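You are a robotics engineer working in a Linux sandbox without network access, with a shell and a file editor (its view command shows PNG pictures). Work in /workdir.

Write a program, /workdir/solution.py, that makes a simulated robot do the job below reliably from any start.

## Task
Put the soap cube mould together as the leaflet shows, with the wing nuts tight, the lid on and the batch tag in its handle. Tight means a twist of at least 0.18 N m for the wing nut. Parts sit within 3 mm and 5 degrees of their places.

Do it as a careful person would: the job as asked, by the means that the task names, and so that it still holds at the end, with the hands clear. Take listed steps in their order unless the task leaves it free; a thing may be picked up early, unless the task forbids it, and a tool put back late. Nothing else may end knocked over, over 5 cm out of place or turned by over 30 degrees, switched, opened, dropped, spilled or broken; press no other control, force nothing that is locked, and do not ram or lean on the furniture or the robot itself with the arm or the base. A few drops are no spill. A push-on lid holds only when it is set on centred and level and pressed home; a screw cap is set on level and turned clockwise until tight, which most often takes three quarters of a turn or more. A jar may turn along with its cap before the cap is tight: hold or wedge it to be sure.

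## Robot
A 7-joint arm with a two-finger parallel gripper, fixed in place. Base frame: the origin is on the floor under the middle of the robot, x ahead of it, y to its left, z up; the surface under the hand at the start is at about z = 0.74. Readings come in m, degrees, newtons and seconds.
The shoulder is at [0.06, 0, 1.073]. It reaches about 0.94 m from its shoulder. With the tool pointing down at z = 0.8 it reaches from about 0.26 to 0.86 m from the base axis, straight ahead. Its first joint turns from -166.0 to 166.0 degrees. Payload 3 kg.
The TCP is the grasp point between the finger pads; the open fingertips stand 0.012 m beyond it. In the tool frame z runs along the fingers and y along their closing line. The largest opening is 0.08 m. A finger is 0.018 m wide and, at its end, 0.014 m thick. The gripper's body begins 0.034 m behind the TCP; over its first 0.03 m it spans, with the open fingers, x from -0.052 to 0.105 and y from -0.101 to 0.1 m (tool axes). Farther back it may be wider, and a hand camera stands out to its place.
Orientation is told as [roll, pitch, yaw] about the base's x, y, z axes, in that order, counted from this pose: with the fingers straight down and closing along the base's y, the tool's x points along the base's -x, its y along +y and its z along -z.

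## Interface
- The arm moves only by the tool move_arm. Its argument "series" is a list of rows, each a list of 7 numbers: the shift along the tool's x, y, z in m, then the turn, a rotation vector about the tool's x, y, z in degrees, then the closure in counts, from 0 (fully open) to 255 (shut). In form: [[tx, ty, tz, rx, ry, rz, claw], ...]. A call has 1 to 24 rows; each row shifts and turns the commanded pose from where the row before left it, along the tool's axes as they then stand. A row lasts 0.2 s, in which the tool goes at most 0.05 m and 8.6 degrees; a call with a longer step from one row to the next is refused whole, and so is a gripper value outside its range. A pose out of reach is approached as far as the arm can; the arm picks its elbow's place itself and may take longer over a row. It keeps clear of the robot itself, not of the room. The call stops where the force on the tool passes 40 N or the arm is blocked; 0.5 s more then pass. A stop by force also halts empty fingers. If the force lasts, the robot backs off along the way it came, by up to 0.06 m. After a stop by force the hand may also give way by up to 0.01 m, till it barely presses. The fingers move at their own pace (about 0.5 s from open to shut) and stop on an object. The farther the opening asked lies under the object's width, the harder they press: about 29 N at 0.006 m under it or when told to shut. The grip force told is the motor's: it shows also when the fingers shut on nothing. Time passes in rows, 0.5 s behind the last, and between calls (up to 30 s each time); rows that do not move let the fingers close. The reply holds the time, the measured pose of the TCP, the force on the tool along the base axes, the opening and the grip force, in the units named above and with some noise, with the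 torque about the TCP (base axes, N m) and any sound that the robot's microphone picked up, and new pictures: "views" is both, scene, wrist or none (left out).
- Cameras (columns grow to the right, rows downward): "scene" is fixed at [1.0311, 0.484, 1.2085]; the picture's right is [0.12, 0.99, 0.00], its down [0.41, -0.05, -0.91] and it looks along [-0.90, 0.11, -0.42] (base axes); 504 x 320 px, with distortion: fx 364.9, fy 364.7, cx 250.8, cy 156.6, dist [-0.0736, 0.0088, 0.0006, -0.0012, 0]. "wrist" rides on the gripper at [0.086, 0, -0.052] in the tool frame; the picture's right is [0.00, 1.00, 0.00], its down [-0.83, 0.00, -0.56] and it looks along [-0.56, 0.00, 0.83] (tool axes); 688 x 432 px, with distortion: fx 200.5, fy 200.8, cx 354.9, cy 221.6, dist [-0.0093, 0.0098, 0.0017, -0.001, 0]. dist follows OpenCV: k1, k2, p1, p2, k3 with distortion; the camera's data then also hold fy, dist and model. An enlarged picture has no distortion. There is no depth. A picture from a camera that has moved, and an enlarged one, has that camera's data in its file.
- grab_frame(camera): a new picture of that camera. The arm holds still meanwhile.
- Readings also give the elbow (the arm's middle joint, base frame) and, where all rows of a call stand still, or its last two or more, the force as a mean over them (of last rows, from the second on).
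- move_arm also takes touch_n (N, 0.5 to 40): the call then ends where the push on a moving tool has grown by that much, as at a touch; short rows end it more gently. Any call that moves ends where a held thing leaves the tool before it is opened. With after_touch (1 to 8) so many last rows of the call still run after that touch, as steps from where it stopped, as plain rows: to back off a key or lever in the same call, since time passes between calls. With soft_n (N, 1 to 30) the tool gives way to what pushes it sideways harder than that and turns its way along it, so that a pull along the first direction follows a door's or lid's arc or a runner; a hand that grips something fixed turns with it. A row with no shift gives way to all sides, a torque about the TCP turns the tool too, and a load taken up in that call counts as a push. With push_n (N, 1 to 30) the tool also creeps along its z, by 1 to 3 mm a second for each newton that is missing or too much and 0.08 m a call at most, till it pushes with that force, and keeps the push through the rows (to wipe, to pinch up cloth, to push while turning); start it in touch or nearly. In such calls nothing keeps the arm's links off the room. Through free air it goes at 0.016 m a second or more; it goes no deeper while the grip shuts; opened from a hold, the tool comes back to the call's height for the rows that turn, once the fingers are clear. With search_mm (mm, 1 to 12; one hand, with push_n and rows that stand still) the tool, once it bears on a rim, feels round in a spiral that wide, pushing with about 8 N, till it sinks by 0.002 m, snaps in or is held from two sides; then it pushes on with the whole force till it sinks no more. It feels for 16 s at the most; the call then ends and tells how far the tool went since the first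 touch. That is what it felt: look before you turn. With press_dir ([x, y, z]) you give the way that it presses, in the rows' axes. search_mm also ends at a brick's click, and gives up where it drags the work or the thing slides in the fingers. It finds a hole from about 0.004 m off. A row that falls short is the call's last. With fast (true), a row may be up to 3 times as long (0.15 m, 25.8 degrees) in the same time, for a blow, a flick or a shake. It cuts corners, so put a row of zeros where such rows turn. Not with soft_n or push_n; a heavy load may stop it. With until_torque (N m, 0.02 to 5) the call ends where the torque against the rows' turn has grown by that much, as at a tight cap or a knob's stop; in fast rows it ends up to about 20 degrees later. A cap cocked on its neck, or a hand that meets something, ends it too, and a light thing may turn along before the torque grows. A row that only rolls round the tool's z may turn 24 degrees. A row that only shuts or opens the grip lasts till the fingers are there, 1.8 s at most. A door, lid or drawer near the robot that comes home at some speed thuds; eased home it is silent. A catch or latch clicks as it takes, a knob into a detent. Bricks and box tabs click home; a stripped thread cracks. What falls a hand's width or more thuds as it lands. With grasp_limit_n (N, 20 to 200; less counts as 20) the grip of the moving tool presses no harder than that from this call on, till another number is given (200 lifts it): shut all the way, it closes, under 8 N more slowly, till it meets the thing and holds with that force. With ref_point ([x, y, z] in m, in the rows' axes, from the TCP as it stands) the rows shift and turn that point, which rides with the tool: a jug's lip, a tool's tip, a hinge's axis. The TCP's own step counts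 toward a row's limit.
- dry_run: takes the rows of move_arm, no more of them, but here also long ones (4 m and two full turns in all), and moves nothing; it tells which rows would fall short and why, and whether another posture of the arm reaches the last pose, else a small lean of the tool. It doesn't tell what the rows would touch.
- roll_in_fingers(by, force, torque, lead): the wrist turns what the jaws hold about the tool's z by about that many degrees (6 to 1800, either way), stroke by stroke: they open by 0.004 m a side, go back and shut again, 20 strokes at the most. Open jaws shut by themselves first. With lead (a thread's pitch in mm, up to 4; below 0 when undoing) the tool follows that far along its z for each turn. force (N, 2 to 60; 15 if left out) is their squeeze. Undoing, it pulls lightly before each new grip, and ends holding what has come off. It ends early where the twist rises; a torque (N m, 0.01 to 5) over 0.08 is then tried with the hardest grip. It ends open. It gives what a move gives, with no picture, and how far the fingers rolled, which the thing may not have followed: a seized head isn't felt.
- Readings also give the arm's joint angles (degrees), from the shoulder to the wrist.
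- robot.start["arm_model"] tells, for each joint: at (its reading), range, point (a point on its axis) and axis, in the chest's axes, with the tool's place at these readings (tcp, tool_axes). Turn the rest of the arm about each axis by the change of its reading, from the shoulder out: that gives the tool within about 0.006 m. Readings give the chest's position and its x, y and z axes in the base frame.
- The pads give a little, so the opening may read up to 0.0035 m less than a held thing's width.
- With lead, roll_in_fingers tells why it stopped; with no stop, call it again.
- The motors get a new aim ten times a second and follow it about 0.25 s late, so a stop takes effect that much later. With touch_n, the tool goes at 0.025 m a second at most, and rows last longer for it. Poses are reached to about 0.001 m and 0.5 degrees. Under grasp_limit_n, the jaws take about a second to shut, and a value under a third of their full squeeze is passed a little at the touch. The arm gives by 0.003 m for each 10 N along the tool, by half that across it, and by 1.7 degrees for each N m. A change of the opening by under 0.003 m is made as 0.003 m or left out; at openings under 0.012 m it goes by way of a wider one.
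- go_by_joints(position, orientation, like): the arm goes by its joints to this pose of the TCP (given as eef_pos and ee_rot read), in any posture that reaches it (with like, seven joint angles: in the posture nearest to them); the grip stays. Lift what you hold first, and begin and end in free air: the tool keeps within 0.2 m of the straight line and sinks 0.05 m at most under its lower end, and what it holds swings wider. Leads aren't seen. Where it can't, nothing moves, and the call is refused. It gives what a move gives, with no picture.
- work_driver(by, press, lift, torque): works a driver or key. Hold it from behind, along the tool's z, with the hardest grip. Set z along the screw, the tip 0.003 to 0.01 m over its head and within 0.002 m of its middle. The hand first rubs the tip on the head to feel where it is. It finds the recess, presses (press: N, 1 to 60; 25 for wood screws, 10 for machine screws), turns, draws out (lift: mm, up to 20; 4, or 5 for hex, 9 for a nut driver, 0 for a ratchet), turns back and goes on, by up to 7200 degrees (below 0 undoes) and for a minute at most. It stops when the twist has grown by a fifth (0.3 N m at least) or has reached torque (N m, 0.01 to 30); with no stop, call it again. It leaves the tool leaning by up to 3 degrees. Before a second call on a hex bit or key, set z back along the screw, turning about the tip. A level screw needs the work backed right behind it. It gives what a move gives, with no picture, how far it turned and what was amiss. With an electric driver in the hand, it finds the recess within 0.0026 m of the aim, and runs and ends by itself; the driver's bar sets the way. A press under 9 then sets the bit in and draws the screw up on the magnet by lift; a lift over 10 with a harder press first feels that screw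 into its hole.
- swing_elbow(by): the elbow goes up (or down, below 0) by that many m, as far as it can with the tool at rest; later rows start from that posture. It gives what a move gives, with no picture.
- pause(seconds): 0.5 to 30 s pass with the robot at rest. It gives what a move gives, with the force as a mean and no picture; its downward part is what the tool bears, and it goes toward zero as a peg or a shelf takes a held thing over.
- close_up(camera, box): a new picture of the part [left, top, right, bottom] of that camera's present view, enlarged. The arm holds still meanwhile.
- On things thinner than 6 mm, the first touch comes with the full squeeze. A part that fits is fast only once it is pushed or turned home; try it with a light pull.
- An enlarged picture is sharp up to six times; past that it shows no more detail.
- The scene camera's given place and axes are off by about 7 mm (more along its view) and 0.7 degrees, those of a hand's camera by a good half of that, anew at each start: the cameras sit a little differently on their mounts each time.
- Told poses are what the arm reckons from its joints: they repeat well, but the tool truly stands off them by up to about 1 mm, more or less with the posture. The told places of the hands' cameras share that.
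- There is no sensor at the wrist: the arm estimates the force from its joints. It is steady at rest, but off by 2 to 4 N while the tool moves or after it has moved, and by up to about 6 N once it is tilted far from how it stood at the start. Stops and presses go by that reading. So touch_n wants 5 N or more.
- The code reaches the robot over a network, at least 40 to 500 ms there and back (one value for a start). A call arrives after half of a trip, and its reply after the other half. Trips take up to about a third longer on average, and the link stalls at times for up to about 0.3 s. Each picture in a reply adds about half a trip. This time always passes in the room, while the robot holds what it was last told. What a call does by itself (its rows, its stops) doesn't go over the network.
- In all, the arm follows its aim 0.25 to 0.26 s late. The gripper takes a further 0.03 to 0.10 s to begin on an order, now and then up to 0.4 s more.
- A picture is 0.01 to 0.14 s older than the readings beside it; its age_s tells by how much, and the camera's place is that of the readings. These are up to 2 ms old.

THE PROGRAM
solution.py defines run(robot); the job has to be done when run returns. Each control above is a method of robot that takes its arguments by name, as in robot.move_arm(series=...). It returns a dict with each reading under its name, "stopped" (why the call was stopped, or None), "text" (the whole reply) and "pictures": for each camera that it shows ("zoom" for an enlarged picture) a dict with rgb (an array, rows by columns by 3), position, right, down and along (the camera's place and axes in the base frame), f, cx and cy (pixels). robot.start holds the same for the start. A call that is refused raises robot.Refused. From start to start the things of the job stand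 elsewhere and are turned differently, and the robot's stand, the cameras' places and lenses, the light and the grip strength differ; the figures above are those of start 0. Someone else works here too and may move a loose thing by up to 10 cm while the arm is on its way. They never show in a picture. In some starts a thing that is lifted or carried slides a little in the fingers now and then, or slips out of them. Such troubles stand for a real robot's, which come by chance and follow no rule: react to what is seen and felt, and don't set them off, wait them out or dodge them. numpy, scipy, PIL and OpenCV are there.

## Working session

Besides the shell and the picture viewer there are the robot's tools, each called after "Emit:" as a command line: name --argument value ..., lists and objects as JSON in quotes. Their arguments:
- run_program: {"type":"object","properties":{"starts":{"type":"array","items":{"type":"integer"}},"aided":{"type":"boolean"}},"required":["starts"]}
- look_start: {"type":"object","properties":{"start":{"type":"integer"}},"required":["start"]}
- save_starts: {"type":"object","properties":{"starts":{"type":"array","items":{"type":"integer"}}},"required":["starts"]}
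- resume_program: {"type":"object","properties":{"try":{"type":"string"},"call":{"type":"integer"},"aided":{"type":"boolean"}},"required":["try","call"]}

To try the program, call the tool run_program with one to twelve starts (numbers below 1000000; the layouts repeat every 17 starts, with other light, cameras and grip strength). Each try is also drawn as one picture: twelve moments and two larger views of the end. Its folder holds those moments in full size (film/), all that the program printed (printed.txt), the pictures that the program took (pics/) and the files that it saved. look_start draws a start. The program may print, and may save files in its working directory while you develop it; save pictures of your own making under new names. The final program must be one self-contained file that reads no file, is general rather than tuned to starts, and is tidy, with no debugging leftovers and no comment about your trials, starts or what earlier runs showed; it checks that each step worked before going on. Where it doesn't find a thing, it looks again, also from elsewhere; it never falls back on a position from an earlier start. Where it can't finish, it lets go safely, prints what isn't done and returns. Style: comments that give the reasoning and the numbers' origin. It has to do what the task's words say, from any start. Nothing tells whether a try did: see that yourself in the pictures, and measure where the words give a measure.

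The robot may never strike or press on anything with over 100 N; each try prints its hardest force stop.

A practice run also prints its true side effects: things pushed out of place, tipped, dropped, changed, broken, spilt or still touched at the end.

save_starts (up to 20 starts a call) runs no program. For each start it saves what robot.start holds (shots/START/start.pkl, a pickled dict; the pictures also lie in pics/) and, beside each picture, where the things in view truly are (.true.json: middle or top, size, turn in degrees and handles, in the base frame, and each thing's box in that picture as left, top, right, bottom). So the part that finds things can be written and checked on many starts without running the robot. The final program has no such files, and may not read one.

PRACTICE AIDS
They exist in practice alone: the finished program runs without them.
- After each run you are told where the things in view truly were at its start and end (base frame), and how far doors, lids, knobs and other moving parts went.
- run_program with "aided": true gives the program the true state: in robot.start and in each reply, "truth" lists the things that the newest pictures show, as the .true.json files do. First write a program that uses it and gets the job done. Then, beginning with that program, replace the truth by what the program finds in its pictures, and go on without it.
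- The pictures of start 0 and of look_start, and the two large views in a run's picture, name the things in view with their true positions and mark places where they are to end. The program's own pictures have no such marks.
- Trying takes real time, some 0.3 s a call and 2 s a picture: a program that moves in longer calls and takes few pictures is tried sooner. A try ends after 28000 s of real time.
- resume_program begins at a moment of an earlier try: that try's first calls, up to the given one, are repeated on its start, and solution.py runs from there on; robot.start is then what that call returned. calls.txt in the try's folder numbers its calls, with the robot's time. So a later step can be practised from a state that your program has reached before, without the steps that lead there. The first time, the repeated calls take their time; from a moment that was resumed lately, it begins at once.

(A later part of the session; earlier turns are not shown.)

```bash
cd /workdir && cat src/c_vision.py src/e_find.py
```

```text
# --------------------------------------------------------------------------- pictures and edge fits

def told_camera(picture):
    axes = np.array([picture['right'], picture['down'], picture['along']]).T
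    return pose(picture['position'], Rotation.from_matrix(axes).as_matrix())


class View:
    """A picture with its camera's pose, the tool's pose at the time, and the hand's bulk in it."""

    def __init__(self, picture, camera, tool=None, opening=0.0):
        self.rgb = np.asarray(picture['rgb'], np.float32)
        self.focal = np.array([picture['f'], picture.get('fy', picture['f'])])
        self.centre = np.array([picture['cx'], picture['cy']])
        self.dist = picture.get('dist')
        self.extent = np.array(self.rgb.shape[1::-1])
        self.camera, self.tool = camera, tool
        self.hand = np.zeros((0, Shape.FACES, 4))
        if tool is not None:
            # 1 mm oversize, so that no edge of the hand is taken for a part's.
            solids = Part(draw_hand(round(opening / MM)), tool).solids() - (0, 0, 0, MM)
            self.hand = solids[(solids @ camera[:, 3]).max(axis=1) > 0]

    @property
    def eye(self):
        return self.camera[:3, 3]

    def project(self, points):
        local = (np.asarray(points) - self.eye) @ self.camera[:3, :3]
        # What lies behind the camera is thrown far out of the picture.
        xy = np.where(local[..., 2:] > 0.005, local[..., :2] / np.maximum(local[..., 2:], 0.005), 9.0)
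        if self.dist is not None:
            k1, k2, p1, p2 = self.dist[:4]
            x, y = xy[..., 0], xy[..., 1]
            r = np.minimum(x * x + y * y, 2.0 * np.sum((self.extent / 2 / self.focal) ** 2))
            gain = 1 + k1 * r + k2 * r * r
            xy = np.stack([x * gain + 2 * p1 * x * y + p2 * (r + 2 * x * x),
                           y * gain + 2 * p2 * x * y + p1 * (r + 2 * y * y)], -1)
        return xy * self.focal + self.centre

    def inside(self, pixels, margin=2):
        return np.all((pixels > margin) & (pixels < self.extent - 1 - margin), axis=-1)

    def sample(self, pixels):
        """Colours at a two-dimensional array of pixels."""
        return cv2.remap(self.rgb, pixels.astype(np.float32), None, cv2.INTER_LINEAR, borderMode=cv2.BORDER_REPLICATE)

    def shows(self, pixels):
        """Which pixels lie in the picture and not on the hand, which is looked for at every fourth one."""
        grid = np.stack(np.meshgrid(*(np.arange(0, size + 4, 4) for size in self.extent)), axis=-1)
        rays = np.dstack([(grid - self.centre) / self.focal, np.ones(grid.shape[:2])])
        on_hand = self.hidden(apply(self.camera, rays.reshape(-1, 3)), self.hand).reshape(grid.shape[:2])
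        column, row = np.moveaxis(np.rint(np.clip(pixels, 0, self.extent) / 4).astype(int), -1, 0)
        return self.inside(pixels) & ~ndimage.binary_dilation(on_hand)[row, column]

    def hidden(self, points, solids):
        """Which points have one of the solids between them and the camera."""
        if not len(solids):
            return np.zeros(len(points), bool)
        start = (solids[..., :3] @ self.eye + solids[..., 3]).astype(np.float32)
        rate = ((points - self.eye) @ solids[..., :3].reshape(-1, 3).T).astype(np.float32).reshape(-1, *start.shape)
        crossing = -start / np.where(np.abs(rate) < 1e-9, np.float32(1e-9), rate)
        enter = np.where(rate <= -1e-9, crossing, 0).max(axis=2)
        leave = np.where(rate > -1e-9, crossing, 1).min(axis=2)
        return (np.maximum(enter, 0) < np.minimum(leave, 1)).any(axis=1)


class Edges:
    """The visible edge pieces of some parts in one view, and the colour steps found across each."""
    STEP = 0.5      # px between the samples of a profile
    FAINT = 0.012   # colour change per px, as a part of the brightness, that is just told from grain

    def __init__(self, view, parts, others, reach):
        self.view = view
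        points, reaches, owners, crosswise = [], [], [], []
        for index, part in enumerate(parts):
            middles, halves = part.shape.edges(apply(inv(part.place), view.eye))
            points.append(apply(part.place, middles))
            reaches.append(halves @ part.place[:3, :3].T)
            owners.append(np.full(len(middles), index))
            crosswise.append(np.abs(unit(halves)[:, 0]) < 0.7)
        points, reaches, owners, crosswise = (np.concatenate(each) for each in (points, reaches, owners, crosswise))
        pixels = view.project(points)
        along = view.project(points + reaches) - pixels
        keep = view.inside(pixels, 4) & (np.linalg.norm(along, axis=1) > 0.25)
        solids = np.concatenate([view.hand, *(part.solids() for part in [*parts, *others])])
        keep[keep] = ~view.hidden(points[keep], solids)
        self.points, self.pixels, self.owners, along = points[keep], pixels[keep], owners[keep], along[keep]
        self.normals, self.crosswise = unit(along[:, ::-1] * (1, -1)), crosswise[keep]
        self.pixel_size = np.linalg.norm(self.points - view.eye, axis=1) / view.focal[0]
        if keep.any():
            self._find_steps(along, min(60, 3 + reach / self.pixel_size.min()))

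    def _find_steps(self, along, span):
        count = int(span / self.STEP) + 4
        self.offsets = np.arange(-count, count + 1) * self.STEP
        across = self.pixels[:, None] + self.offsets[:, None] * self.normals[:, None]
        profile = np.mean([self.view.sample(across + part * along[:, None]) for part in np.linspace(-1, 1, 5)], axis=0)
        slope = np.linalg.norm(ndimage.gaussian_filter1d(profile, 1.4, axis=1, order=1), axis=2) / self.STEP
        contrast = slope / (np.linalg.norm(profile, axis=2) + 40)
        before, after = np.roll(slope, 1, axis=1), np.roll(slope, -1, axis=1)
        peak = (slope > before) & (slope >= after) & (contrast > 0.5 * self.FAINT) & self.view.inside(across)
        peak[:, [0, -1]] = False
        # A parabola through three samples places each step to about a twentieth of a pixel.
        self.steps = self.offsets + 0.5 * self.STEP * (before - after) / np.minimum(before - 2 * slope + after, -1e-6)
        self.strength = np.where(peak, contrast ** 2 / (contrast ** 2 + (2 * self.FAINT) ** 2), 0)

    def jacobian(self, pivot):
        """How many px each piece moves across itself for a step (m, degrees) made in the pivot's frame."""
        local = apply(inv(pivot), self.points)
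        moves = [np.tile(axis, (len(local), 1)) for axis in np.eye(3)]
        moves += [np.cross(axis, local) * np.pi / 180 for axis in np.eye(3)]
        tiny = 1e-5
        return np.stack([np.sum((self.view.project(self.points + tiny * move @ pivot[:3, :3].T) - self.pixels)
                                * self.normals, axis=1) / tiny for move in moves], axis=1)

    def votes(self, steps, jacobian, blur):
        """For each step, the sum of the strengths found where it would move the pieces."""
        moving = np.any(jacobian, axis=1)
        width = np.maximum(0.7, blur / self.pixel_size[moving, None]) / self.STEP
        strength, table = self.strength[moving], self.strength[moving]
        for k in range(1, min(int(2.5 * width.max(initial=0)) + 1, len(self.offsets))):
            weight = np.exp(-0.5 * (k / width) ** 2)
            table[:, k:] = np.maximum(table[:, k:], weight * strength[:, :-k])
            table[:, :-k] = np.maximum(table[:, :-k], weight * strength[:, k:])
        moved = steps @ jacobian[moving].T.astype(np.float32)
        index = np.clip(np.rint((moved - self.offsets[0]) / self.STEP).astype(np.int32), 0, len(self.offsets) - 1)
        return table[np.arange(len(table)), index].sum(axis=-1)

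    def match(self, moved, width):
        """The best step near each expected move: its distance from there (px) and its weight."""
        gaps = self.steps - moved[:, None]
        weights = self.strength * np.exp(-0.5 * np.minimum(gaps / np.reshape(width, (-1, 1)), 20) ** 2)
        rows, best = np.arange(len(moved)), weights.argmax(axis=1)
        return np.where(weights[rows, best] > 0, gaps[rows, best], 0), weights[rows, best]


class Freedom:
    """A way in which some parts may be off together, in all views or in just one.

    `spread` is how far (m, degrees, along and about the pivot's axes) they may be expected to be off;
    a zero holds that direction. `search` is how far to try every pose first, which keeps a row of like
    edges from catching the fit.
    """

    def __init__(self, parts, spread, search=None, pivot=None, view=None):
        self.parts, self.view, self.search = parts, view, search
        self.pivot = parts[0].place if pivot is None else pivot
        self.spread = np.maximum(spread, 1e-7)
        self.step = np.zeros(6)

    @property
    def motion(self):
        return self.pivot @ from_step(self.step) @ inv(self.pivot)

    def moves(self, part, view):
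        return part in self.parts and self.view in (None, view)


class Fit:
    """Moves parts by their freedoms until their edges lie on the colour steps in the views.

    The freedoms are searched in their order; `others` only hide edges.
    """

    def __init__(self, views, freedoms, others=()):
        self.views, self.freedoms, self.others = views, freedoms, others
        self.parts = list(dict.fromkeys(part for freedom in freedoms for part in freedom.parts))
        self.owners, self.weights, self.crosswise = np.zeros(0, int), np.zeros(0), np.zeros(0, bool)
        for freedom in freedoms:
            if freedom.search is not None:
                self._search(freedom)
        for slack in (0.8 * MM, 0.25 * MM):
            self._settle(slack)

    def place_of(self, part, view=None):
        place = part.place
        for freedom in reversed(self.freedoms):
            if freedom.moves(part, view):
                place = freedom.motion @ place
        return place

    def found(self, parts):
        """How many visible edge pieces of these parts were found, and how many there are."""
        mine = np.isin(self.owners, [self.parts.index(part) for part in parts])
        return self.weights[mine].sum(), mine.sum()

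    def support_of(self, parts):
        """The share of their visible edges that was found, 0 to 1; a handful of edges proves nothing."""
        found, count = self.found(parts)
        return found / max(count, 20)

    @property
    def place(self):
        return self.place_of(self.parts[0])

    @property
    def support(self):
        return self.support_of(self.parts)

    @property
    def cross_support(self):
        """The support of the edges across a part. Its long edges fit as well when it is shifted along them."""
        return self.weights[self.crosswise].sum() / max(self.crosswise.sum(), 4)

    def _edges(self, reach, freedoms):
        """For each view: the edges, and how they move with these freedoms."""
        for view in self.views:
            edges = Edges(view, [Part(part.shape, self.place_of(part, view)) for part in self.parts], self.others, reach)
            if len(edges.points):
                moved = (np.array([freedom.moves(part, view) for part in self.parts]) for freedom in freedoms)
                yield edges, np.hstack([edges.jacobian(freedom.motion @ freedom.pivot) * mask[edges.owners, None]
                                        for freedom, mask in zip(freedoms, moved)])

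    def _search(self, freedom):
        arm = max(np.linalg.norm(part.shape.size[:2]) / 2 for part in freedom.parts) * np.pi / 180
        lengths = np.array(freedom.search) * (1, 1, 1, arm, arm, arm)
        # A grid of some 4000 poses, evenly spaced in what they move the edges by.
        pitch = max(0.3 * MM, (np.prod(2 * lengths[lengths > 0]) / 4000) ** (1 / np.count_nonzero(lengths)))
        axes = [np.linspace(-far, far, 2 * int(np.ceil(length / pitch)) + 1) for far, length in zip(freedom.search, lengths)]
        grid = np.stack(np.meshgrid(*axes), -1).reshape(-1, 6).astype(np.float32)
        votes = -0.5 * np.sum((grid / freedom.spread) ** 2, axis=1)
        for edges, jacobian in self._edges(np.linalg.norm(lengths), [freedom]):
            votes += edges.votes(grid, jacobian, 0.6 * pitch)
        freedom.step = grid[np.argmax(votes)].astype(float)

    def _settle(self, slack):
        found = list(self._edges(3 * slack, self.freedoms))
        if not found:
            return
        steps = np.concatenate([freedom.step for freedom in self.freedoms])
        prior = np.diag(np.concatenate([freedom.spread for freedom in self.freedoms]) ** -2.0)
        change = np.zeros_like(steps)
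        for narrowing in (1.5, 1.0, 1.0, 0.8, 0.7, 0.7):
            normal, pull = prior.copy(), -prior @ (steps + change)
            for edges, jacobian in found:
                gaps, weights = edges.match(jacobian @ change, narrowing * np.hypot(0.8, slack / edges.pixel_size))
                # A step is placed to 0.4 px and drawn to 0.1 mm; neighbours share their errors, hence the 4.
                weights = weights / (4 * (0.4 ** 2 + (0.1 * MM / edges.pixel_size) ** 2))
                normal += (jacobian.T * weights) @ jacobian
                pull += (jacobian.T * weights) @ gaps
            change += np.linalg.solve(normal, pull)
        for freedom, step, doubt in zip(self.freedoms, change.reshape(-1, 6), np.diag(np.linalg.inv(normal)).reshape(-1, 6)):
            freedom.step, freedom.doubt = to_step(from_step(freedom.step) @ from_step(step)), np.sqrt(doubt)
        self.owners = np.concatenate([edges.owners for edges, _ in found])
        self.crosswise = np.concatenate([edges.crosswise for edges, _ in found])
        self.weights = np.concatenate([edges.match(jacobian @ change, np.hypot(1.0, 0.4 * MM / edges.pixel_size))[1]
                                       for edges, jacobian in found])


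def fit_part(part, views, spread, search=None, others=()):
    return Fit(views, [Freedom([part], spread, search)], others)


def calibrate(views, base, mount):
    """The hand camera's true pose on the tool and the base's pose, from views of the base."""
    sightings = []
    for view in views:
        fit = fit_part(Part(BASE, base), [view], (0.01, 0.01, 0.01, 1, 1, 2), (0.01, 0.01, 0.008, 0, 0, 1.5))
        fit = fit_part(Part(BASE, fit.place), [view], (0.005, 0.005, 0.005, 1, 1, 1), (0.002, 0.002, 0, 0.6, 0.6, 0))
        if fit.support > 0.5:
            sightings.append((view.tool, inv(view.camera) @ fit.place))
    if len(sightings) < 4:
        raise Trouble('the base was not seen well enough')

    def misfits(steps):
        # The arm stands about 0.5 mm and 0.1 degree off its told pose; the camera 4 mm and 0.4 degree off its own.
        place, camera = base @ from_step(steps[:6]), mount @ from_step(steps[6:])
        offsets = [to_step(inv(tool) @ place @ inv(seen) @ inv(camera)) for tool, seen in sightings]
        return np.r_[np.ravel(offsets / np.repeat((0.5 * MM, 0.1), 3)), steps[6:] / np.repeat((4 * MM, 0.4), 3)]

    result = least_squares(misfits, np.zeros(12), x_scale=np.tile(np.repeat((MM, 0.1), 3), 2), loss='soft_l1')
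    dbg('  mount', mmdeg(result.x[6:]), 'base', (base @ from_step(result.x[:6]))[:3, 3] * 1e3, 'tilt', tilt_of(base @ from_step(result.x[:6])), 'rms', np.std(result.fun), np.abs(result.fun).max())
    return base @ from_step(result.x[:6]), mount @ from_step(result.x[6:])


# ------------------------------------------------------------------------------ finding the things

# The colours of faces that point up, against the white of the base's liner, as the logarithms of
# red / green, blue / green and green. Light and shade change the first two by about 0.04 only.
TONES = {BASE: (0.42, -0.29, -0.73), LONG_WALL: (0.1, -0.19, -0.06), SHORT_WALL: (0.1, -0.19, -0.06),
         LONG_DIVIDER: (0, 0, 0), SHORT_DIVIDER: (-0.36, 0.34, -0.5), BAR: (0.19, -0.08, -1.0),
         LID: (0.44, -0.27, -0.9), TAG: (0.1, -0.6, -0.04)}
# The height of each part's top face, and a line along it that has the part's colour: (half length, y), all in mm.
TOP_FACES = {BASE: (0, 100, 75), LONG_WALL: (50, 110, 0), SHORT_WALL: (50, 60, 0), LONG_DIVIDER: (44, 100, 0),
             SHORT_DIVIDER: (44, 60, 0), BAR: (10, 55, 0), LID: (LID_HEIGHT, 42, 6), TAG: (50, 34, 0)}


class LevelMap:
    """Views laid onto one level plane. What lies in that plane falls on the same spot in all of them."""
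    PITCH = 2 * MM

    def __init__(self, views, frame, half_size):
        if not views:
            raise Trouble('the arm got to no place to look from')
        self.corner = frame @ shift(*np.negative(half_size))
        x, y = np.meshgrid(*(np.arange(-half, half, self.PITCH) for half in half_size))
        self.points = apply(frame, np.stack([x, y, 0 * x], axis=-1))
        self.colours, weights, edges = [], [], []
        for view in views:
            pixels = view.project(self.points)
            colours = view.sample(pixels)
            # The sixth power leaves each spot to the two or three views that are nearest to it.
            weights.append(view.shows(pixels) / np.sum((self.points - view.eye) ** 2, axis=-1) ** 3)
            # An edge is kept as its doubled direction, which is the same for dark to light and light to dark.
            down, across = np.gradient(colours, axis=(0, 1))
            doubled = np.sum((across + 1j * down) ** 2, axis=-1) / (np.linalg.norm(colours, axis=-1) + 40) ** 2
            edges.append(doubled / (np.abs(doubled) + 0.04 ** 2))
            self.colours.append(colours)
        self.weights = np.array(weights) / (np.sum(weights, axis=0) + 1e-9)
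        self.edges = np.sum(self.weights * edges, axis=0)

    def likeness(self, tone, white, tolerance=0.1):
        """How like this colour each spot is, 0 to 1."""
        red, green, blue = np.moveaxis(np.log((np.array(self.colours) + 2) / white), -1, 0)
        misfit = ((red - green - tone[0]) ** 2 + (blue - green - tone[1]) ** 2) / tolerance ** 2 + ((green - tone[2]) / 0.5) ** 2
        return np.sum(self.weights * np.exp(-0.5 * misfit), axis=0).astype(np.float32)

    def outside(self, likeness):
        """How far each spot lies outside the outline of the largest patch of a colour."""
        patches, _ = ndimage.label(ndimage.uniform_filter(likeness, 5) > 0.4)
        if not patches.any():
            raise Trouble('the table was not seen')
        outline = ConvexHull(self.points[patches == 1 + np.argmax(np.bincount(patches.ravel())[1:])][:, :2]).equations
        return np.max(self.points[..., :2] @ outline[:, :2].T + outline[:, 2], axis=-1)

    def mean_over(self, chart, points, values):
        """For each spot: the mean of the chart at these points around it, each times its value."""
        cells = np.rint(points[:, 1::-1] / self.PITCH).astype(int)
        half = np.abs(cells).max(axis=0)
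        kernel = np.zeros(2 * half + 1, np.float32)
        np.add.at(kernel, tuple((cells + half).T), values / len(cells))
        return cv2.filter2D(chart, -1, kernel, borderType=cv2.BORDER_CONSTANT)

    def guesses(self, shape, white, tolerance=0.1):
        """Places for a part whose top face lies in this plane, the likeliest first."""
        level, half_length, y = np.array(TOP_FACES[shape]) * MM
        on_top = (np.abs(shape.points[:, 2] - level) < MM) & (shape.reaches[:, 2] == 0)
        outline, along = shape.points[on_top], shape.reaches[on_top]
        # An edge's colour step lies across it, hence the minus.
        facing = -np.cos(2 * np.arctan2(along[:, 1], along[:, 0]))
        inside = np.array(list(itertools.product(np.linspace(-half_length, half_length, 15), (-y, y), [0])))
        likeness = self.likeness(TONES[shape], white, tolerance)
        # The ends of the face move by 3 mm from one yaw to the next.
        yaws = np.linspace(0, 180, 2 * int(np.pi / 2 * np.abs(outline[:, 0]).max() / (3 * MM)), endpoint=False)
        best, best_yaw = np.zeros(likeness.shape), np.zeros(likeness.shape)
        for yaw in yaws:
            edges = np.real(self.edges * np.exp(-2j * np.radians(yaw))).astype(np.float32)
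            score = (self.mean_over(edges, apply(turn('z', yaw), outline), facing)
                     * self.mean_over(likeness, apply(turn('z', yaw), inside), 1.0))
            best_yaw[score > best] = yaw
            best = np.maximum(best, score)
        while best.max() > 0.04:
            spot = np.unravel_index(np.argmax(best), best.shape)
            place = standing(self.points[spot] - (0, 0, level), yaw_of(self.corner) + best_yaw[spot])
            yield place
            best[np.all(np.abs(apply(inv(place), self.points)[..., :2]) < (half_length / 2, 0.012), axis=-1)] = 0


def nearest_views(views, place, count):
    showing = [view for view in views if view.inside(view.project(place[:3, 3]))]
    return sorted(showing, key=lambda view: np.linalg.norm(view.eye - place[:3, 3]))[:count]


def fit_standing(part, views, others):
    """Fits a part that stands on the table. A wall's grooves tell which way round it is; a plate leans in its rack."""
    spread = (0.005, 0.005, 0.7 * MM, 3 if part.shape in RACKED else 0.2, 0.3, 1.5)
    ways = BOTH_WAYS if part.shape in (LONG_WALL, SHORT_WALL) else BOTH_WAYS[:1]
    others = [*others, Part(RACK, part.place)] if part.shape in RACKED else others
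    fits = (fit_part(Part(part.shape, part.place @ way), views, spread, (0.009, 0.009, 0, 0, 0, 2), others) for way in ways)
    return max(fits, key=lambda fit: fit.support)


def find_parts(shape, views, floor, half_size, white, known):
    """The parts of a shape that stand on this floor (a pose) and in no known part, the clearest first."""
    chart, known = LevelMap(views, raised(floor, TOP_FACES[shape][0] * MM), half_size), list(known)
    for place in itertools.islice(chart.guesses(shape, white), 10):
        if Part(shape, place).gap_to(known) > -MM:
            fit = fit_standing(Part(shape, place), nearest_views(views, place, 2), known)
            if fit.support > 0.6:
                known.append(Part(shape, upright(fit.place)))
                yield known[-1]


MAT_THICKNESS, REST_HEIGHT, RACK_HEIGHT = 9 * MM, 8 * MM, 12 * MM
STEEL, MAT, TABLE_TOP = (0, 0, -0.5), (-0.24, -0.04, -0.8), (0.18, -0.28, -0.4)
NUT_MIDDLE = shift(z=9 * MM)
NUT_HULL = NUT.points[ConvexHull(NUT.points).vertices]


class Ground:
    """What a round of views shows of the table: its heights, the bare spots of the mat, and where nuts may be."""

    def __init__(self, views, floor, half_size, white, known):
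        chart = LevelMap(views, floor, half_size)
        mat, table = (chart.likeness(tone, white, 0.07) for tone in (MAT, TABLE_TOP))
        ground = np.maximum(mat, table)
        # What isn't the colour of the ground there is taken for a rack, except along the blurred rims.
        off_table, off_mat = chart.outside(ground), chart.outside(mat)
        covered = (ndimage.median_filter(np.where(off_mat < -0.008, mat, ground), 5) < 0.3) & (off_table < -0.008)
        heights = np.select([off_table > 0.003, covered, off_mat > 0.003], [-1, RACK_HEIGHT, -MAT_THICKNESS])
        self.chart, self.heights = chart, ndimage.maximum_filter(heights, 7)
        # A bare spot has 20 mm of mat all round; its room is how far the nearest higher thing is.
        bare, room = (ndimage.distance_transform_edt(level)[::8, ::8] * chart.PITCH for level in (self.heights == 0, self.heights <= 0))
        self.bare, self.room = chart.points[::8, ::8][bare > 0.02], room[bare > 0.02]
        # A nut is a small grey patch with mat or table all round it, rather than part of a large thing.
        ring = np.array([turn('z', angle)[:3, 0] * 0.026 for angle in range(0, 360, 10)])
        score = ndimage.gaussian_filter(chart.likeness(STEEL, white, 0.07), 5 * MM / chart.PITCH)
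        score *= chart.mean_over(ground, ring, 1.0) ** 2 * np.where(ndimage.grey_opening(heights, 30) > 0, 0.3, 1)
        self.spots = []
        while score.max() > 0.06:
            spot = chart.points[np.unravel_index(np.argmax(score), score.shape)]
            hidden = any(view.hidden(spot[None], np.concatenate([view.hand, *map(Part.solids, known)]))
                         for view in nearest_views(views, pose(spot), 1))
            if not hidden and not any(part.stands_over(spot, 0.004) for part in known):
                self.spots.append(spot)
            score[np.linalg.norm(chart.points - spot, axis=-1) < 0.018] = 0

    def headroom(self, points):
        """How far the points stay over the ground, at the least."""
        cells = np.rint(apply(inv(self.chart.corner), points)[:, 1::-1] / self.chart.PITCH).astype(int)
        return np.min(points[:, 2] - self.chart.corner[2, 3] - self.heights[tuple(np.clip(cells, 0, np.subtract(self.heights.shape, 1)).T)])


def nut_turns(pitch):
    """All the ways that a nut may lie, about `pitch` degrees apart."""
    for tilt in np.linspace(0, 180, round(180 / pitch) + 1):
        for side in np.linspace(0, 360, max(1, round(360 / pitch * np.sin(np.radians(tilt)))), endpoint=False):
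            for spin in np.arange(0, 180, pitch):
                yield turn('z', side) @ turn('y', tilt) @ turn('z', spin)


def fit_nut(views, spot, levels, others):
    """A nut near this spot, however it lies, with its lowest point at one of these levels.

    Every way of lying gets votes from the edges in the views; the best few are then fitted.
    """
    slides = np.array(list(itertools.product(*[np.linspace(-0.012, 0.012, 15)] * 2, np.array(levels) - levels[0])))
    charts = []
    for view in views:
        per_mm = view.focal[0] * MM / np.linalg.norm(spot - view.eye)
        down, across = np.gradient(cv2.GaussianBlur(view.rgb, None, 0.3 * per_mm), axis=(0, 1))
        doubled = np.sum((across + 1j * down) ** 2, axis=-1) * (per_mm / (np.linalg.norm(view.rgb, axis=-1) + 40)) ** 2
        edges = ndimage.gaussian_filter(doubled / (np.abs(doubled) + 0.08 ** 2), 0.5 * per_mm).astype(np.complex64)
        charts.append((view, edges, np.rint(view.project(spot + slides) - view.project(spot)).astype(int)))
    ranked = []
    for way in nut_turns(13):
        place = shift(*(spot - apply(way, NUT_MIDDLE[:3, 3]))) @ way
        place = raised(place, levels[0] - apply(place, NUT_HULL)[:, 2].min())
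        votes = np.zeros(len(slides))
        for view, edges, offsets in charts:
            middles, halves = NUT.edges(apply(inv(place), view.eye))
            pixels = view.project(apply(place, middles))
            along = (view.project(apply(place, middles + halves)) - pixels) @ (1, 1j)
            seen = ~view.hidden(apply(place, middles), Part(NUT, place).solids())
            column, row = np.clip(np.rint(pixels[seen]).astype(int) + offsets[:, None], 0, view.extent - 1).T
            # A piece that finds no edge counts against the way, or the one with the most pieces would win.
            votes += np.real(-np.conj(along[seen] ** 2) / np.abs(along[seen] ** 2 + 1e-9) @ edges[row, column]) - 0.2 * seen.sum()
        ranked.append((votes.max(), shift(*slides[np.argmax(votes)]) @ place))
    ranked.sort(key=lambda entry: -entry[0])
    fits = [refit_nut(place, views, others) for _, place in ranked[:12]]
    return max(fits, key=lambda fit: fit.found(fit.parts)[0] - 0.35 * fit.found(fit.parts)[1])


def refit_nut(place, views, others):
    for _ in range(2):
        fit = Fit(views, [Freedom([Part(NUT, place)], (0.002, 0.002, 0.002, 8, 8, 8), pivot=place @ NUT_MIDDLE)], others)
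        place = fit.place
    return fit
```

```bash
cd /workdir && cat src/f_plan.py src/g_bench.py src/h_build.py
```

```text
# ------------------------------------------------------------------------------- seats and grasps

BOTH_WAYS = (np.eye(4), turn('z', 180))


class Seat:
    """Where a part belongs on the base (mm, degrees), the kind of part that guides it there, and the
    height at which it meets that guide. A part without grooves may go in either way round."""

    def __init__(self, shape, position, yaw, guide, entry, either_way=False):
        self.shape, self.guide, self.entry = shape, guide, (entry - position[2]) * MM
        self.place = standing(np.array(position) * MM, yaw)
        # The studs have a ledge 12 mm under their tips. At `past` a part has passed all that can catch it.
        self.ledge = self.entry - 0.012 if shape in (LONG_WALL, BAR) else np.inf
        self.past = self.entry - (0.017 if guide is BASE else 0.008)
        self.ways = BOTH_WAYS if either_way else BOTH_WAYS[:1]


LID_LEVEL = LINER + DIVIDER_HEIGHT  # its ribs rest on the dividers
# The leaflet's steps. Of a pair the far one goes first. The short walls aim 0.3 mm inward, at the lead-in.
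WALLS_AND_DIVIDERS = [
    *(Seat(LONG_WALL, (0, side * STUD_Y, 0), 90 - 90 * side, BASE, STUD_TOP) for side in (1, -1)),
    *(Seat(SHORT_WALL, (side * (END_GROOVE_X - 0.3), 0, 0), -90 * side, LONG_WALL, WALL_HEIGHT) for side in (1, -1)),
    *(Seat(LONG_DIVIDER, (0, y, LINER), 0, SHORT_WALL, WALL_HEIGHT, True) for y in CROSS_Y[::-1]),
    *(Seat(SHORT_DIVIDER, (x, 0, LINER), 90, LONG_WALL, WALL_HEIGHT, True) for x in CROSS_X)]
BARS = [Seat(BAR, (side * STUD_X, 0, WALL_HEIGHT), 90, BASE, STUD_TOP, True) for side in (1, -1)]
NUTS = [Seat(NUT, (i * STUD_X, j * STUD_Y, WALL_HEIGHT + BAR_HEIGHT), 0, BASE, STUD_TOP)
        for i, j in ((1, 1), (-1, -1), (-1, 1), (1, -1))]
LID_AND_TAG = [Seat(LID, (0, 0, LID_LEVEL), 0, BASE, WALL_HEIGHT + BAR_HEIGHT, True),
               Seat(TAG, (0, 0, LID_LEVEL + LID_HEIGHT - SLOT_DEPTH), 0, LID, LID_LEVEL + LID_HEIGHT, True)]

# How each part is held (mm): the width between the pads, the TCP's height over the part's foot, and how
# far off the middle the grasp may be. The pads lie 12 to 17 mm deep; on a bar they stay over the short wall.
HOLDS = {LONG_WALL: (20, 45, 30), SHORT_WALL: (11.7, 46, 45), LONG_DIVIDER: (3, 42, 80), SHORT_DIVIDER: (3, 42, 40),
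         BAR: (35.8, 15, 20), LID: (19, 30, 30), TAG: (2.2, 48, 20)}
RACKED, RACK_LEAN = (LONG_DIVIDER, SHORT_DIVIDER, TAG), 12  # the slots are 5.7 mm wide and 12 mm deep


class Grasp:
    """The tool on a part: `along` it from its middle, the camera at one end or the other, pitched about
    the closing line. For more reach it may come rolled over; the part then lines up with the pads.
    For more room under the hand it may grip `higher` than is usual."""

    def __init__(self, shape, along, end, pitch, roll, higher):
        self.shape, self.along, self.end, self.pitch, self.roll = shape, along, end, pitch, roll
        self.width, self.height = HOLDS[shape][0] * MM, HOLDS[shape][1] * MM + higher
        self.opening = self.width + 11 * MM
        self.awkwardness = (along / 0.04) ** 2 + (pitch / 9) ** 2 + (roll / 3) ** 2 + higher / MM

    @property
    def tool(self):
        """The tool in the frame of the part that it holds."""
        return shift(self.along, 0, self.height) @ turn('y', self.pitch) @ turn('z', self.end) @ DOWN

    def at(self, place):
        """The tool's pose for taking the part. A plate leans with it, about the middle of its rack's slot."""
        lean = np.clip(self.roll, -RACK_LEAN, RACK_LEAN) if self.shape in RACKED else 0
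        leaning = place @ shift(z=4 * MM) @ turn('x', lean) @ shift(z=self.height - 4 * MM)
        return leaning @ turn('x', self.roll - lean) @ shift(z=-self.height) @ self.tool


@functools.lru_cache
def grasps_for(shape):
    rolls, highers = (range(-18, 19, 2), (0, 4 * MM)) if shape is not BAR else ((0,), (0,))
    grid = itertools.product(np.linspace(-1, 1, 11) * HOLDS[shape][2] * MM, (0, 180), range(-28, 29, 4), rolls, highers)
    return [Grasp(shape, *choice) for choice in grid]


def hand_gap(tool, opening, parts):
    near = [part for part in parts if distance(part.place, tool) < 0.3]
    return Part(draw_hand(round(opening / MM)), tool).gap_to(near)


def grasps_on(arm, part, around):
    """The grasps on a part that the arm reaches with the hand clear of the parts around, the plainest first."""
    # With the camera at one end the last joint may be near its stop, which leaves it no room to go on.
    cramped = {end: max(0, 30 - arm.wrist_room(part.place @ turn('z', end) @ DOWN)) for end in (0, 180)}
    for grasp in sorted(grasps_for(part.shape), key=lambda grasp: grasp.awkwardness + cramped[grasp.end] / 5):
        tool = grasp.at(part.place)
        if arm.reaches(tool) and hand_gap(tool, grasp.opening, around) > 1.5 * MM:
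            yield grasp


def plan(arm, part, target, ways, entry, around):
    """The plainest grasp that also serves at the target, with the way round that the part goes there."""
    # Of two ways round, the one with the smaller swing keeps the part's ends off the surroundings.
    ways = sorted(ways, key=lambda way: abs(wrap(yaw_of(target @ way) - yaw_of(part.place))))
    for grasp in grasps_on(arm, part, around):
        for way in ways:
            tool = target @ way @ grasp.tool
            if arm.reaches(tool) and arm.reaches(raised(tool, entry + 5 * MM)) and hand_gap(tool, grasp.opening, around) > MM:
                return grasp, way
    raise Trouble(f'no grasp on the {part.shape.name} is within reach')


# ------------------------------------------------------------------------------ keeping track of things

KIT = {LONG_WALL: 2, LID: 1, BAR: 2, TAG: 1, SHORT_DIVIDER: 4, SHORT_WALL: 2, LONG_DIVIDER: 2, NUT: 4}
# The kit is laid out along the base, mostly in front of it. The search takes in the table's whole length.
FIELD_MIDDLE, FIELD = shift(y=-0.05), (0.66, 0.32)


class Bench:
    """What is known of the things on the table, and the looks that keep that up to date."""

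    def __init__(self, arm):
        self.arm, self.base, self.mat = arm, None, None
        self.white = np.full(3, 160.0)  # a usual white, until the liner has been seen
        self.loose = []  # parts on the table, in the robot's frame
        self.built = []  # parts in the mould, in the base's frame
        self.ground, self.rounds = None, 0

    def mould(self, base=None):
        base = self.base if base is None else base
        return [Part(BASE, base), *(Part(part.shape, base @ part.place) for part in self.built)]

    def outline(self):
        return apply(self.base, BASE.corners())

    def around(self, part=None):
        return [other for other in self.loose if other is not part] + self.mould()

    def look_down(self, point, yaw, away=0.36):
        """A wide view from straight above a point, or none if the arm can't get there."""
        arm = self.arm
        try:
            arm.travel(arm.viewpoint(point, yaw, away, lean=20, slant=0))
        except Trouble:
            return []
        corners = [(i * 0.7 * away, j * 1.1 * away, 0) for i in (-1, 1) for j in (-1, 1)]
        return [arm.look(apply(standing(point, yaw), corners))]

    def find_base(self):
        """The scene camera says roughly where the base is; failing that, the hand camera goes round."""
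        arm = self.arm
        level = TABLE + MAT_THICKNESS + BASE_HEIGHT * MM
        in_reach = shift(*arm.shoulder[:2], level)
        bearings = arm.bearing(arm.tool[:3, 3]) + np.array([0, 40, -40, 80, -80])
        overviews = (view for bearing in bearings
                     for view in self.look_down(apply(in_reach @ turn('z', bearing), (0.6, 0, 0)), bearing, 0.42))
        for overview in itertools.chain([View(arm.lenses['scene'], arm.room_camera)], overviews):
            for guess in itertools.islice(LevelMap([overview], in_reach, (0.9, 0.9)).guesses(BASE, self.white, 0.2), 2):
                views = self.look_down(guess[:3, 3], arm.bearing(guess[:3, 3])) or [overview]
                for place in itertools.islice(LevelMap(views, guess, (0.25, 0.25)).guesses(BASE, self.white, 0.2), 1):
                    fit = fit_part(Part(BASE, place), views, (0.01, 0.01, 0.01, 1, 1, 2), (0.008, 0.008, 0.012, 0, 0, 2))
                    dbg('base', guess[:3, 3] * 1e3, yaw_of(guess), fit.place[:3, 3] * 1e3, yaw_of(fit.place), fit.support)
                    if fit.support > 0.6:
                        # Both ways round are alike; its y is taken to point away from the robot.
                        across = arm.bearing(place[:3, 3]) - 90
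                        self.base = standing(fit.place[:3, 3], across + wrap(yaw_of(fit.place) - across, 180))
                        return
        raise Trouble('the base was not found')

    def calibrate(self):
        """Six views of the base, turned and leaning against each other, show how the hand camera sits."""
        arm, views = self.arm, []
        for yaw, lean, slant in ((0, 0, 20), (0, 20, 0), (90, -20, 42), (90, 0, 20), (180, 20, 0), (180, 0, 20)):
            with contextlib.suppress(Trouble):
                arm.travel(arm.viewpoint(self.base[:3, 3], yaw_of(self.base) + yaw, 0.26, lean, slant))
                views.append(arm.look(self.outline()))
        base, arm.mount = calibrate(views, self.base, arm.mount)
        self.base = upright(base)
        self.mat = raised(self.base, -BASE_HEIGHT * MM)
        liner = apply(self.base, np.outer(np.linspace(-0.08, 0.08, 21), (1, 0, 0)))
        self.white = np.median([view.sample(view.project(liner)[None]) for view in views], axis=(0, 1, 2))
        view = arm.look_from_room(apply(self.base, 1.3 * BASE.corners()))
        spread = (0.01, 0.01, 0.01, 0.7, 0.7, 0.7)
        fit = fit_part(Part(BASE, self.base), [view], spread, (0.025, 0.025, 0.02, 0, 0, 0))
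        fit = fit_part(Part(BASE, fit.place), [view], spread, (0.004, 0.004, 0.004, 0, 0, 1.5))
        dbg('room camera', mmdeg(to_step(inv(self.base) @ fit.place)), fit.support, self.white)
        if fit.support > 0.4:
            arm.room_camera = self.base @ inv(fit.place) @ arm.room_camera

    def find_mould(self):
        """Finds the mould again, which someone may have pushed. It is known by its long walls, if it has any."""
        views = next(filter(None, (self.look_down(self.base[:3, 3], yaw_of(self.base) + yaw, 0.4) for yaw in (90, 45, 135))), [])
        marks = [part for part in self.built if part.shape is LONG_WALL] or [Part(BASE, np.eye(4))]
        chart = LevelMap(views, raised(self.base, TOP_FACES[marks[0].shape][0] * MM), (0.32, 0.28))
        guesses = [place @ way @ inv(mark.place) for place in itertools.islice(chart.guesses(marks[0].shape, self.white), 3)
                   for way in BOTH_WAYS for mark in marks]
        fits = [Fit(views, [Freedom(self.mould(base), (0.005, 0.005, 0.001, 0.15, 0.15, 2), (0.008, 0.008, 0, 0, 0, 2))])
                for base in [self.base, *guesses] if abs(wrap(yaw_of(base) - yaw_of(self.base))) < 90]
        best = max(fits, key=lambda fit: fit.support)
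        dbg('  mould again', mmdeg(to_step(inv(self.base) @ best.place)), [round(fit.support, 2) for fit in fits])
        if best.support < 0.4:
            raise Trouble('the mould was not found again')
        self.base = standing((*best.place[:2, 3], self.base[2, 3]), yaw_of(best.place))

    def look_round(self):
        """A row of views along the table. Every other round is taken from between and beyond the last one's places."""
        self.rounds += 1
        xs, y = ((-0.36, -0.18, 0, 0.18, 0.36), -0.07) if self.rounds % 2 else ((-0.42, -0.27, -0.09, 0.09, 0.27, 0.45), -0.11)
        return [view for x in xs for view in self.look_down(apply(self.mat, (x, y, 0)), yaw_of(self.mat) + 90)]

    def missing(self, shape):
        return KIT[shape] - sum(part.shape is shape for part in self.built + self.loose)

    def survey(self, with_nuts=False):
        """Finds the parts that aren't in the mould yet. Nuts need a closer look, which waits till they are wanted."""
        views = []
        for _ in range(2):
            views += self.look_round()
            self.loose = []
            for shape in (shape for shape in KIT if shape is not NUT):
                # A bar lies on its rests or on the other bar; what has been moved may be off the mat.
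                levels = (REST_HEIGHT, REST_HEIGHT + BAR_HEIGHT * MM, 0, -MAT_THICKNESS) if shape is BAR else (0, -MAT_THICKNESS)
                found = (part for level in levels for part in
                         find_parts(shape, views, raised(self.mat @ FIELD_MIDDLE, level), FIELD, self.white, self.around()))
                for part in itertools.islice(found, self.missing(shape)):
                    self.loose.append(part)
            if with_nuts:
                self.ground = Ground(views, self.mat @ FIELD_MIDDLE, FIELD, self.white, self.around())
                dbg('spots', *[apply(inv(self.base), spot)[:2].round(3) * 1e3 for spot in self.ground.spots[:7]])
                spots = (spot for spot in self.ground.spots[:7] if not any(part.stands_over(spot, 0.008) for part in self.loose))
                for nut in itertools.islice(filter(None, map(self.measure_nut, spots)), self.missing(NUT)):
                    self.loose.append(nut)
            dbg('survey', len(views), 'views, missing', [shape.name for shape in KIT if self.missing(shape)])
            if not any(self.missing(shape) for shape in KIT if with_nuts or shape is not NUT):
                return

    def measure_nut(self, spot, levels=None):
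        """The nut at this spot, from two views 40 degrees apart; None if there is none."""
        arm, views = self.arm, []
        for side in (-45, 45):
            arm.travel(arm.viewpoint(spot, arm.bearing(spot) + side, 0.28, slant=28))
            views.append(arm.look(spot + 0.035 * np.r_[np.eye(3), -np.eye(3)]))
        if levels is None:
            levels = self.mat[2, 3] - np.array([1, 0.5, 0]) * MAT_THICKNESS
        fit = fit_nut(views, spot, levels, self.around())
        dbg('  nut', fit.place[:3, 3] * 1e3, 'tilt', tilt_of(fit.place), 'xtilt', np.degrees(np.arcsin(fit.place[2, 0])), 'yaw', yaw_of(fit.place), 'low', apply(fit.place, NUT_HULL)[:, 2].min() * 1e3, fit.support)
        return Part(NUT, fit.place) if fit.support > 0.6 else None

    def look_at_mould(self, part):
        """Both cameras on the mould and one more part; each sees well across the other's line of sight."""
        points = np.concatenate([self.outline(), part.corners()])
        return [self.arm.look(points), self.arm.look_from_room(points)]

    def fit_mould(self, views, freedom, least=0.35):
        """Fits the mould and one more part together, so that the cameras' errors cancel between them."""
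        mould = self.mould()
        freedoms = [Freedom(mould, (0.003, 0.003, 0.001, 0.15, 0.15, 1), (0.004, 0.004, 0, 0, 0, 1))]
        freedoms += [Freedom(mould + freedom.parts, (0.001, 0.001, 0.001, 0.15, 0.15, 0.15), view=view) for view in views[1:]]
        # Built parts have some 0.6 mm of play.
        freedoms += [Freedom([part], (0.3 * MM, 0.3 * MM, 0, 0, 0, 0.12)) for part in mould[1:]]
        fit = Fit(views, [*freedoms, freedom])
        dbg('  mould', mmdeg(freedoms[0].step), fit.support_of(mould), '| part', mmdeg(freedom.step), fit.support_of(freedom.parts), fit.found(freedom.parts)[1])
        if fit.support_of(mould) < least:
            raise Trouble('the mould is not where it was')
        return fit

    def adopt(self, fit):
        """Keeps what a fit found of the mould. Returns the base as the hand camera saw it; the height
        and level that are kept are the calibrated ones."""
        base = fit.place
        for part, seen in zip(self.built, fit.parts[1:]):
            part.place = inv(base) @ fit.place_of(seen)
        self.base = standing((*base[:2, 3], self.base[2, 3]), yaw_of(base))
        return base

    def bring(self, shape, in_hand, place):
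        """Brings a held part to this place in the base's frame, wherever the mould is by now, and sees both."""
        arm = self.arm
        arm.travel(arm.within_reach(self.base @ place @ inv(in_hand)))
        # In its place the mould shows 0.8 of its edges or more, until the lid is on; shifted along itself, up to 0.7.
        with contextlib.suppress(Trouble):
            return self.see_in_hand(shape, in_hand, least=0.45 if shape is TAG else 0.75)
        self.find_mould()
        arm.travel(arm.within_reach(self.base @ place @ inv(in_hand)))
        return self.see_in_hand(shape, in_hand)

    def see_in_hand(self, shape, in_hand, least=0.35):
        """The base as the hand camera sees it, and the held part's pose in the tool's frame.

        Mostly a part is where it was gripped. It can also have slid between the pads; that is only
        believed where it explains clearly more edges.
        """
        views = self.look_at_mould(Part(shape, self.arm.tool @ in_hand))
        tool = views[0].tool
        best, most = None, 0
        # Each guess is a turn between the pads and how far to search from there.
        for swing, search in ((0, None), (0, (0.01, 0, 0.01, 0, 8, 0)), *((swing, (0.01, 0, 0.01, 0, 8, 0)) for swing in (14, -14, 28, -28))):
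            if swing and best.support_of(best.parts[-1:]) > 0.65:
                break
            held = Part(shape, tool @ turn('y', swing) @ in_hand)
            slack, swivel = (0.006, 5) if search else (0.7 * MM, 0.4)
            fit = self.fit_mould(views, Freedom([held], (slack, 0.7 * MM, slack, 0.5, swivel, 0.5), search, tool), least)
            if best is None or fit.found([held])[0] > 1.05 * most + 2:
                best, most = fit, fit.found([held])[0]
        if best.support_of(best.parts[-1:]) < 0.45:
            raise Trouble(f'the {shape.name} is not seen in the hand')
        return self.adopt(best), inv(tool) @ best.place_of(best.parts[-1])

    def target(self, seat):
        """The seat on the base, with each of its ends carried along by the guide that is nearest to it."""
        guides = [part for part in self.built if part.shape is seat.guide]
        if not guides:
            return seat.place
        ends = apply(seat.place, np.outer((-0.5, 0.5), (seat.shape.size[0], 0, 0)))
        for end in ends:
            guide = min(guides, key=lambda part: np.linalg.norm(part.seat[:3, 3] - end))
            end[:] = apply(guide.place @ inv(guide.seat), end)
        return standing((*ends.mean(axis=0)[:2], seat.place[2, 3]), heading(ends[1] - ends[0]))


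# ------------------------------------------------------------------------- parts that drop into place

class Builder:
    """Takes the parts that drop into their seats, and puts them there."""
    TOUCH = 10  # N; the force reading wanders by up to 4 N in a move
    # A part that catches is lifted a little and let down again, off by these (mm, mm, degrees). The arm
    # meets a pose to about 0.5 mm, which is about the play.
    NUDGES = 2 * ((0, 0, 0), (0, 0, 0), (0, 0, 0), (0, 0.7, 0), (0, -0.7, 0), (0.7, 0, 0), (-0.7, 0, 0), (0, 0, 0.4),
                  (0, 0, -0.4), (0.7, 0.7, 0), (-0.7, -0.7, 0), (0.7, -0.7, 0), (-0.7, 0.7, 0))
    # On the studs' ledge a part has 1.1 mm of play, twice that under it. Slid to and fro (mm along it, across it
    # and down, at 3 N a mm) it finds the way; the grip's give takes up half of such a stroke.
    ZIGZAG = ((0, 0, -1), (0, 2.5, -2), (0, -2.5, -2.5), (1.5, 2.5, -3), (1.5, -2.5, -3.5), (-1.5, 2.5, -4),
              (-1.5, -2.5, -4.5), (0, 0, -5))

    def __init__(self, arm, bench):
        self.arm, self.bench = arm, bench
        self.doubted = set()  # the kinds of part that seemed shifted, and have been searched for since

    def make_room(self):
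        """Beside a standing wall the hand can't get down to a bar, so such a bar is laid on the other one first."""
        arm, bench = self.arm, self.bench
        walls = [Part(seat.shape, bench.base @ seat.place) for seat in WALLS_AND_DIVIDERS if seat.shape is LONG_WALL]
        bars = [part for part in bench.loose if part.shape is BAR]
        shut_in = [bar for bar in bars if not any(grasps_on(arm, bar, walls))]
        if len(shut_in) != 1 or len(bars) != 2:
            return
        bar, lower = shut_in[0], next(part for part in bars if part not in shut_in)
        target = raised(lower.place, BAR_HEIGHT * MM)
        grasp, way = plan(arm, bar, target, BOTH_WAYS, 0, bench.around(bar))
        self.take(bar, grasp)
        tool = target @ way @ grasp.tool
        arm.travel(raised(tool, 0.01))
        arm.move(raised(tool, -2 * MM), speed=0.025, touch_n=6)
        arm.release()
        bar.place = target @ way

    def put_in(self, seat):
        bench = self.bench
        target = bench.base @ bench.target(seat)

        def effort(part):
            """The upper of two stacked parts goes first, then the one that needs no turning round, then the nearest."""
            swing = min(abs(wrap(yaw_of(target @ way) - yaw_of(part.place))) for way in seat.ways)
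            return -round((part.place[2, 3] - bench.mat[2, 3]) / 0.009), swing > 120, distance(part.place, target)

        part = min((part for part in bench.loose if part.shape is seat.shape), key=effort, default=None)
        if part is None:
            raise Trouble(f'no {seat.shape.name} was found')
        grasp, way = plan(self.arm, part, target, seat.ways, seat.entry, bench.around(part))
        dbg('=====', seat.shape.name, 'grasp', round(grasp.along * 1e3), grasp.pitch, grasp.roll, 'yaw', round(tool_yaw(grasp.at(part.place))), 'way', yaw_of(way), 't', self.arm.reply['t'])
        self.take(part, grasp)
        bench.loose.remove(part)
        self.insert(seat, way, inv(grasp.tool))
        self.arm.release()
        self.check(seat, way)

    def take(self, part, grasp):
        arm, tool = self.arm, grasp.at(part.place)
        # A last look, from over everything and from beside the part: seen edge on, a plate doesn't show where it ends.
        lookouts = (shift(*side * part.place[:3, 1]) @ raised(tool, self.bench.mat[2, 3] + 0.13 - tool[2, 3]) for side in (-0.05, 0.05))
        arm.travel(arm.within_reach(min(lookouts, key=lambda pose: abs(arm.spare_reach(pose) - arm.EASY_SPARE))), tool)
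        arm.jaws(0.05)
        fit = fit_standing(part, [arm.look(part.corners())], self.bench.around(part))
        dbg('  part ', mmdeg(fit.freedoms[0].step), fit.support, fit.cross_support, len(fit.weights))
        shifted = fit.cross_support < 0.66 and part.shape not in self.doubted
        if shifted or fit.support < 0.6 or abs(wrap(yaw_of(fit.place) - yaw_of(part.place))) > 90:
            self.doubted.add(part.shape)
            raise Trouble(f'the {part.shape.name} is not where it was')
        part.place = upright(fit.place)
        tool = grasp.at(part.place)
        arm.jaws(grasp.opening + 0.08 * np.sin(np.radians(abs(grasp.roll))))
        above = map(arm.within_reach, (raised(tool, 0.07), tool @ shift(z=-0.025)))
        if arm.move(*above) or arm.move(tool, speed=0.025, touch_n=self.TOUCH, rest=1):
            raise Trouble(f'the fingers met something beside the {part.shape.name}')
        arm.grip(grasp.opening)
        arm.move(arm.within_reach(tool @ inv(grasp.tool) @ shift(z=0.025) @ grasp.tool), speed=0.04)
        dbg('  lifted', arm.opening * 1e3, arm.force, arm.torque)
        if not arm.holds(grasp.width):
            raise Trouble(f'the fingers missed the {part.shape.name}')

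    def insert(self, seat, way, in_hand):
        """Lowers the held part into its seat.

        A part that catches at one end swivels between the pads under less force than the arm can feel.
        So it first goes slowly a little way into its guides, and goes on once both ends are seen to be in.
        """
        arm, bench = self.arm, self.bench
        ends = np.outer((-0.5, 0.5), (seat.shape.size[0], 0, 0))

        def tool_over(base, height, nudge=(0, 0, 0)):
            off = standing((nudge[0] * MM, nudge[1] * MM, height), nudge[2])
            return base @ bench.target(seat) @ off @ way @ inv(in_hand)

        def higher_end(base):
            return apply(inv(base @ seat.place) @ arm.tool @ in_hand, ends)[:, 2].max()

        base, in_hand = bench.bring(seat.shape, in_hand, raised(bench.target(seat), seat.entry + 0.02) @ way)
        for nudge in self.NUDGES:
            height = min(higher_end(base), seat.entry)
            inside = height < seat.past + 0.003
            start = min(height + 0.003, seat.past) if inside else height + 0.003
            arm.move(arm.within_reach(tool_over(base, start, nudge)), speed=0.06, rest=1)
            if inside:
                # A stop takes effect 0.25 s late, so the last of the way is slow.
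                if not arm.move(tool_over(base, 0.004, nudge), speed=0.025, touch_n=self.TOUCH):
                    arm.move(tool_over(base, -0.003, nudge), speed=0.01, touch_n=self.TOUCH)
            elif abs(height - seat.ledge) < 0.003:
                arm.move(*(tool_over(base, seat.ledge + z * MM, np.add(nudge, (x, y, 0))) for x, y, z in self.ZIGZAG),
                         speed=0.007, rest=1)
            else:
                arm.move(tool_over(base, seat.past, nudge), speed=0.012, touch_n=self.TOUCH)
            base, in_hand = bench.see_in_hand(seat.shape, in_hand)
            dbg('  down ', nudge, mmdeg(to_step(inv(base @ bench.target(seat) @ way) @ arm.tool @ in_hand)), arm.force)
            # The task allows 3 mm, and an end is measured to about 0.8 mm.
            if higher_end(base) < 2.2 * MM:
                return
        arm.move(arm.within_reach(raised(arm.aim, seat.entry + 0.01 - higher_end(base))), speed=0.05)
        raise Trouble(f'the {seat.shape.name} would not go in')

    def check(self, seat, way):
        arm, bench = self.arm, self.bench
        arm.move(arm.within_reach(raised(arm.aim, 0.03)), arm.overhead(arm.aim), rest=1)
        part = Part(seat.shape, bench.base @ bench.target(seat) @ way)
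        fit = bench.fit_mould(bench.look_at_mould(part), Freedom([part], (0.001, 0.001, 0.001, 0.7, 0.7, 0.5)))
        found = inv(bench.adopt(fit)) @ fit.place_of(part)
        dbg('  check', mmdeg(to_step(inv(seat.place @ way) @ found)))
        if fit.support_of([part]) < 0.45:
            raise Trouble(f'the {seat.shape.name} has not stayed in its seat')
        bench.built.append(Part(seat.shape, standing((*found[:2, 3], seat.place[2, 3]), yaw_of(found)), seat.place @ way))
```

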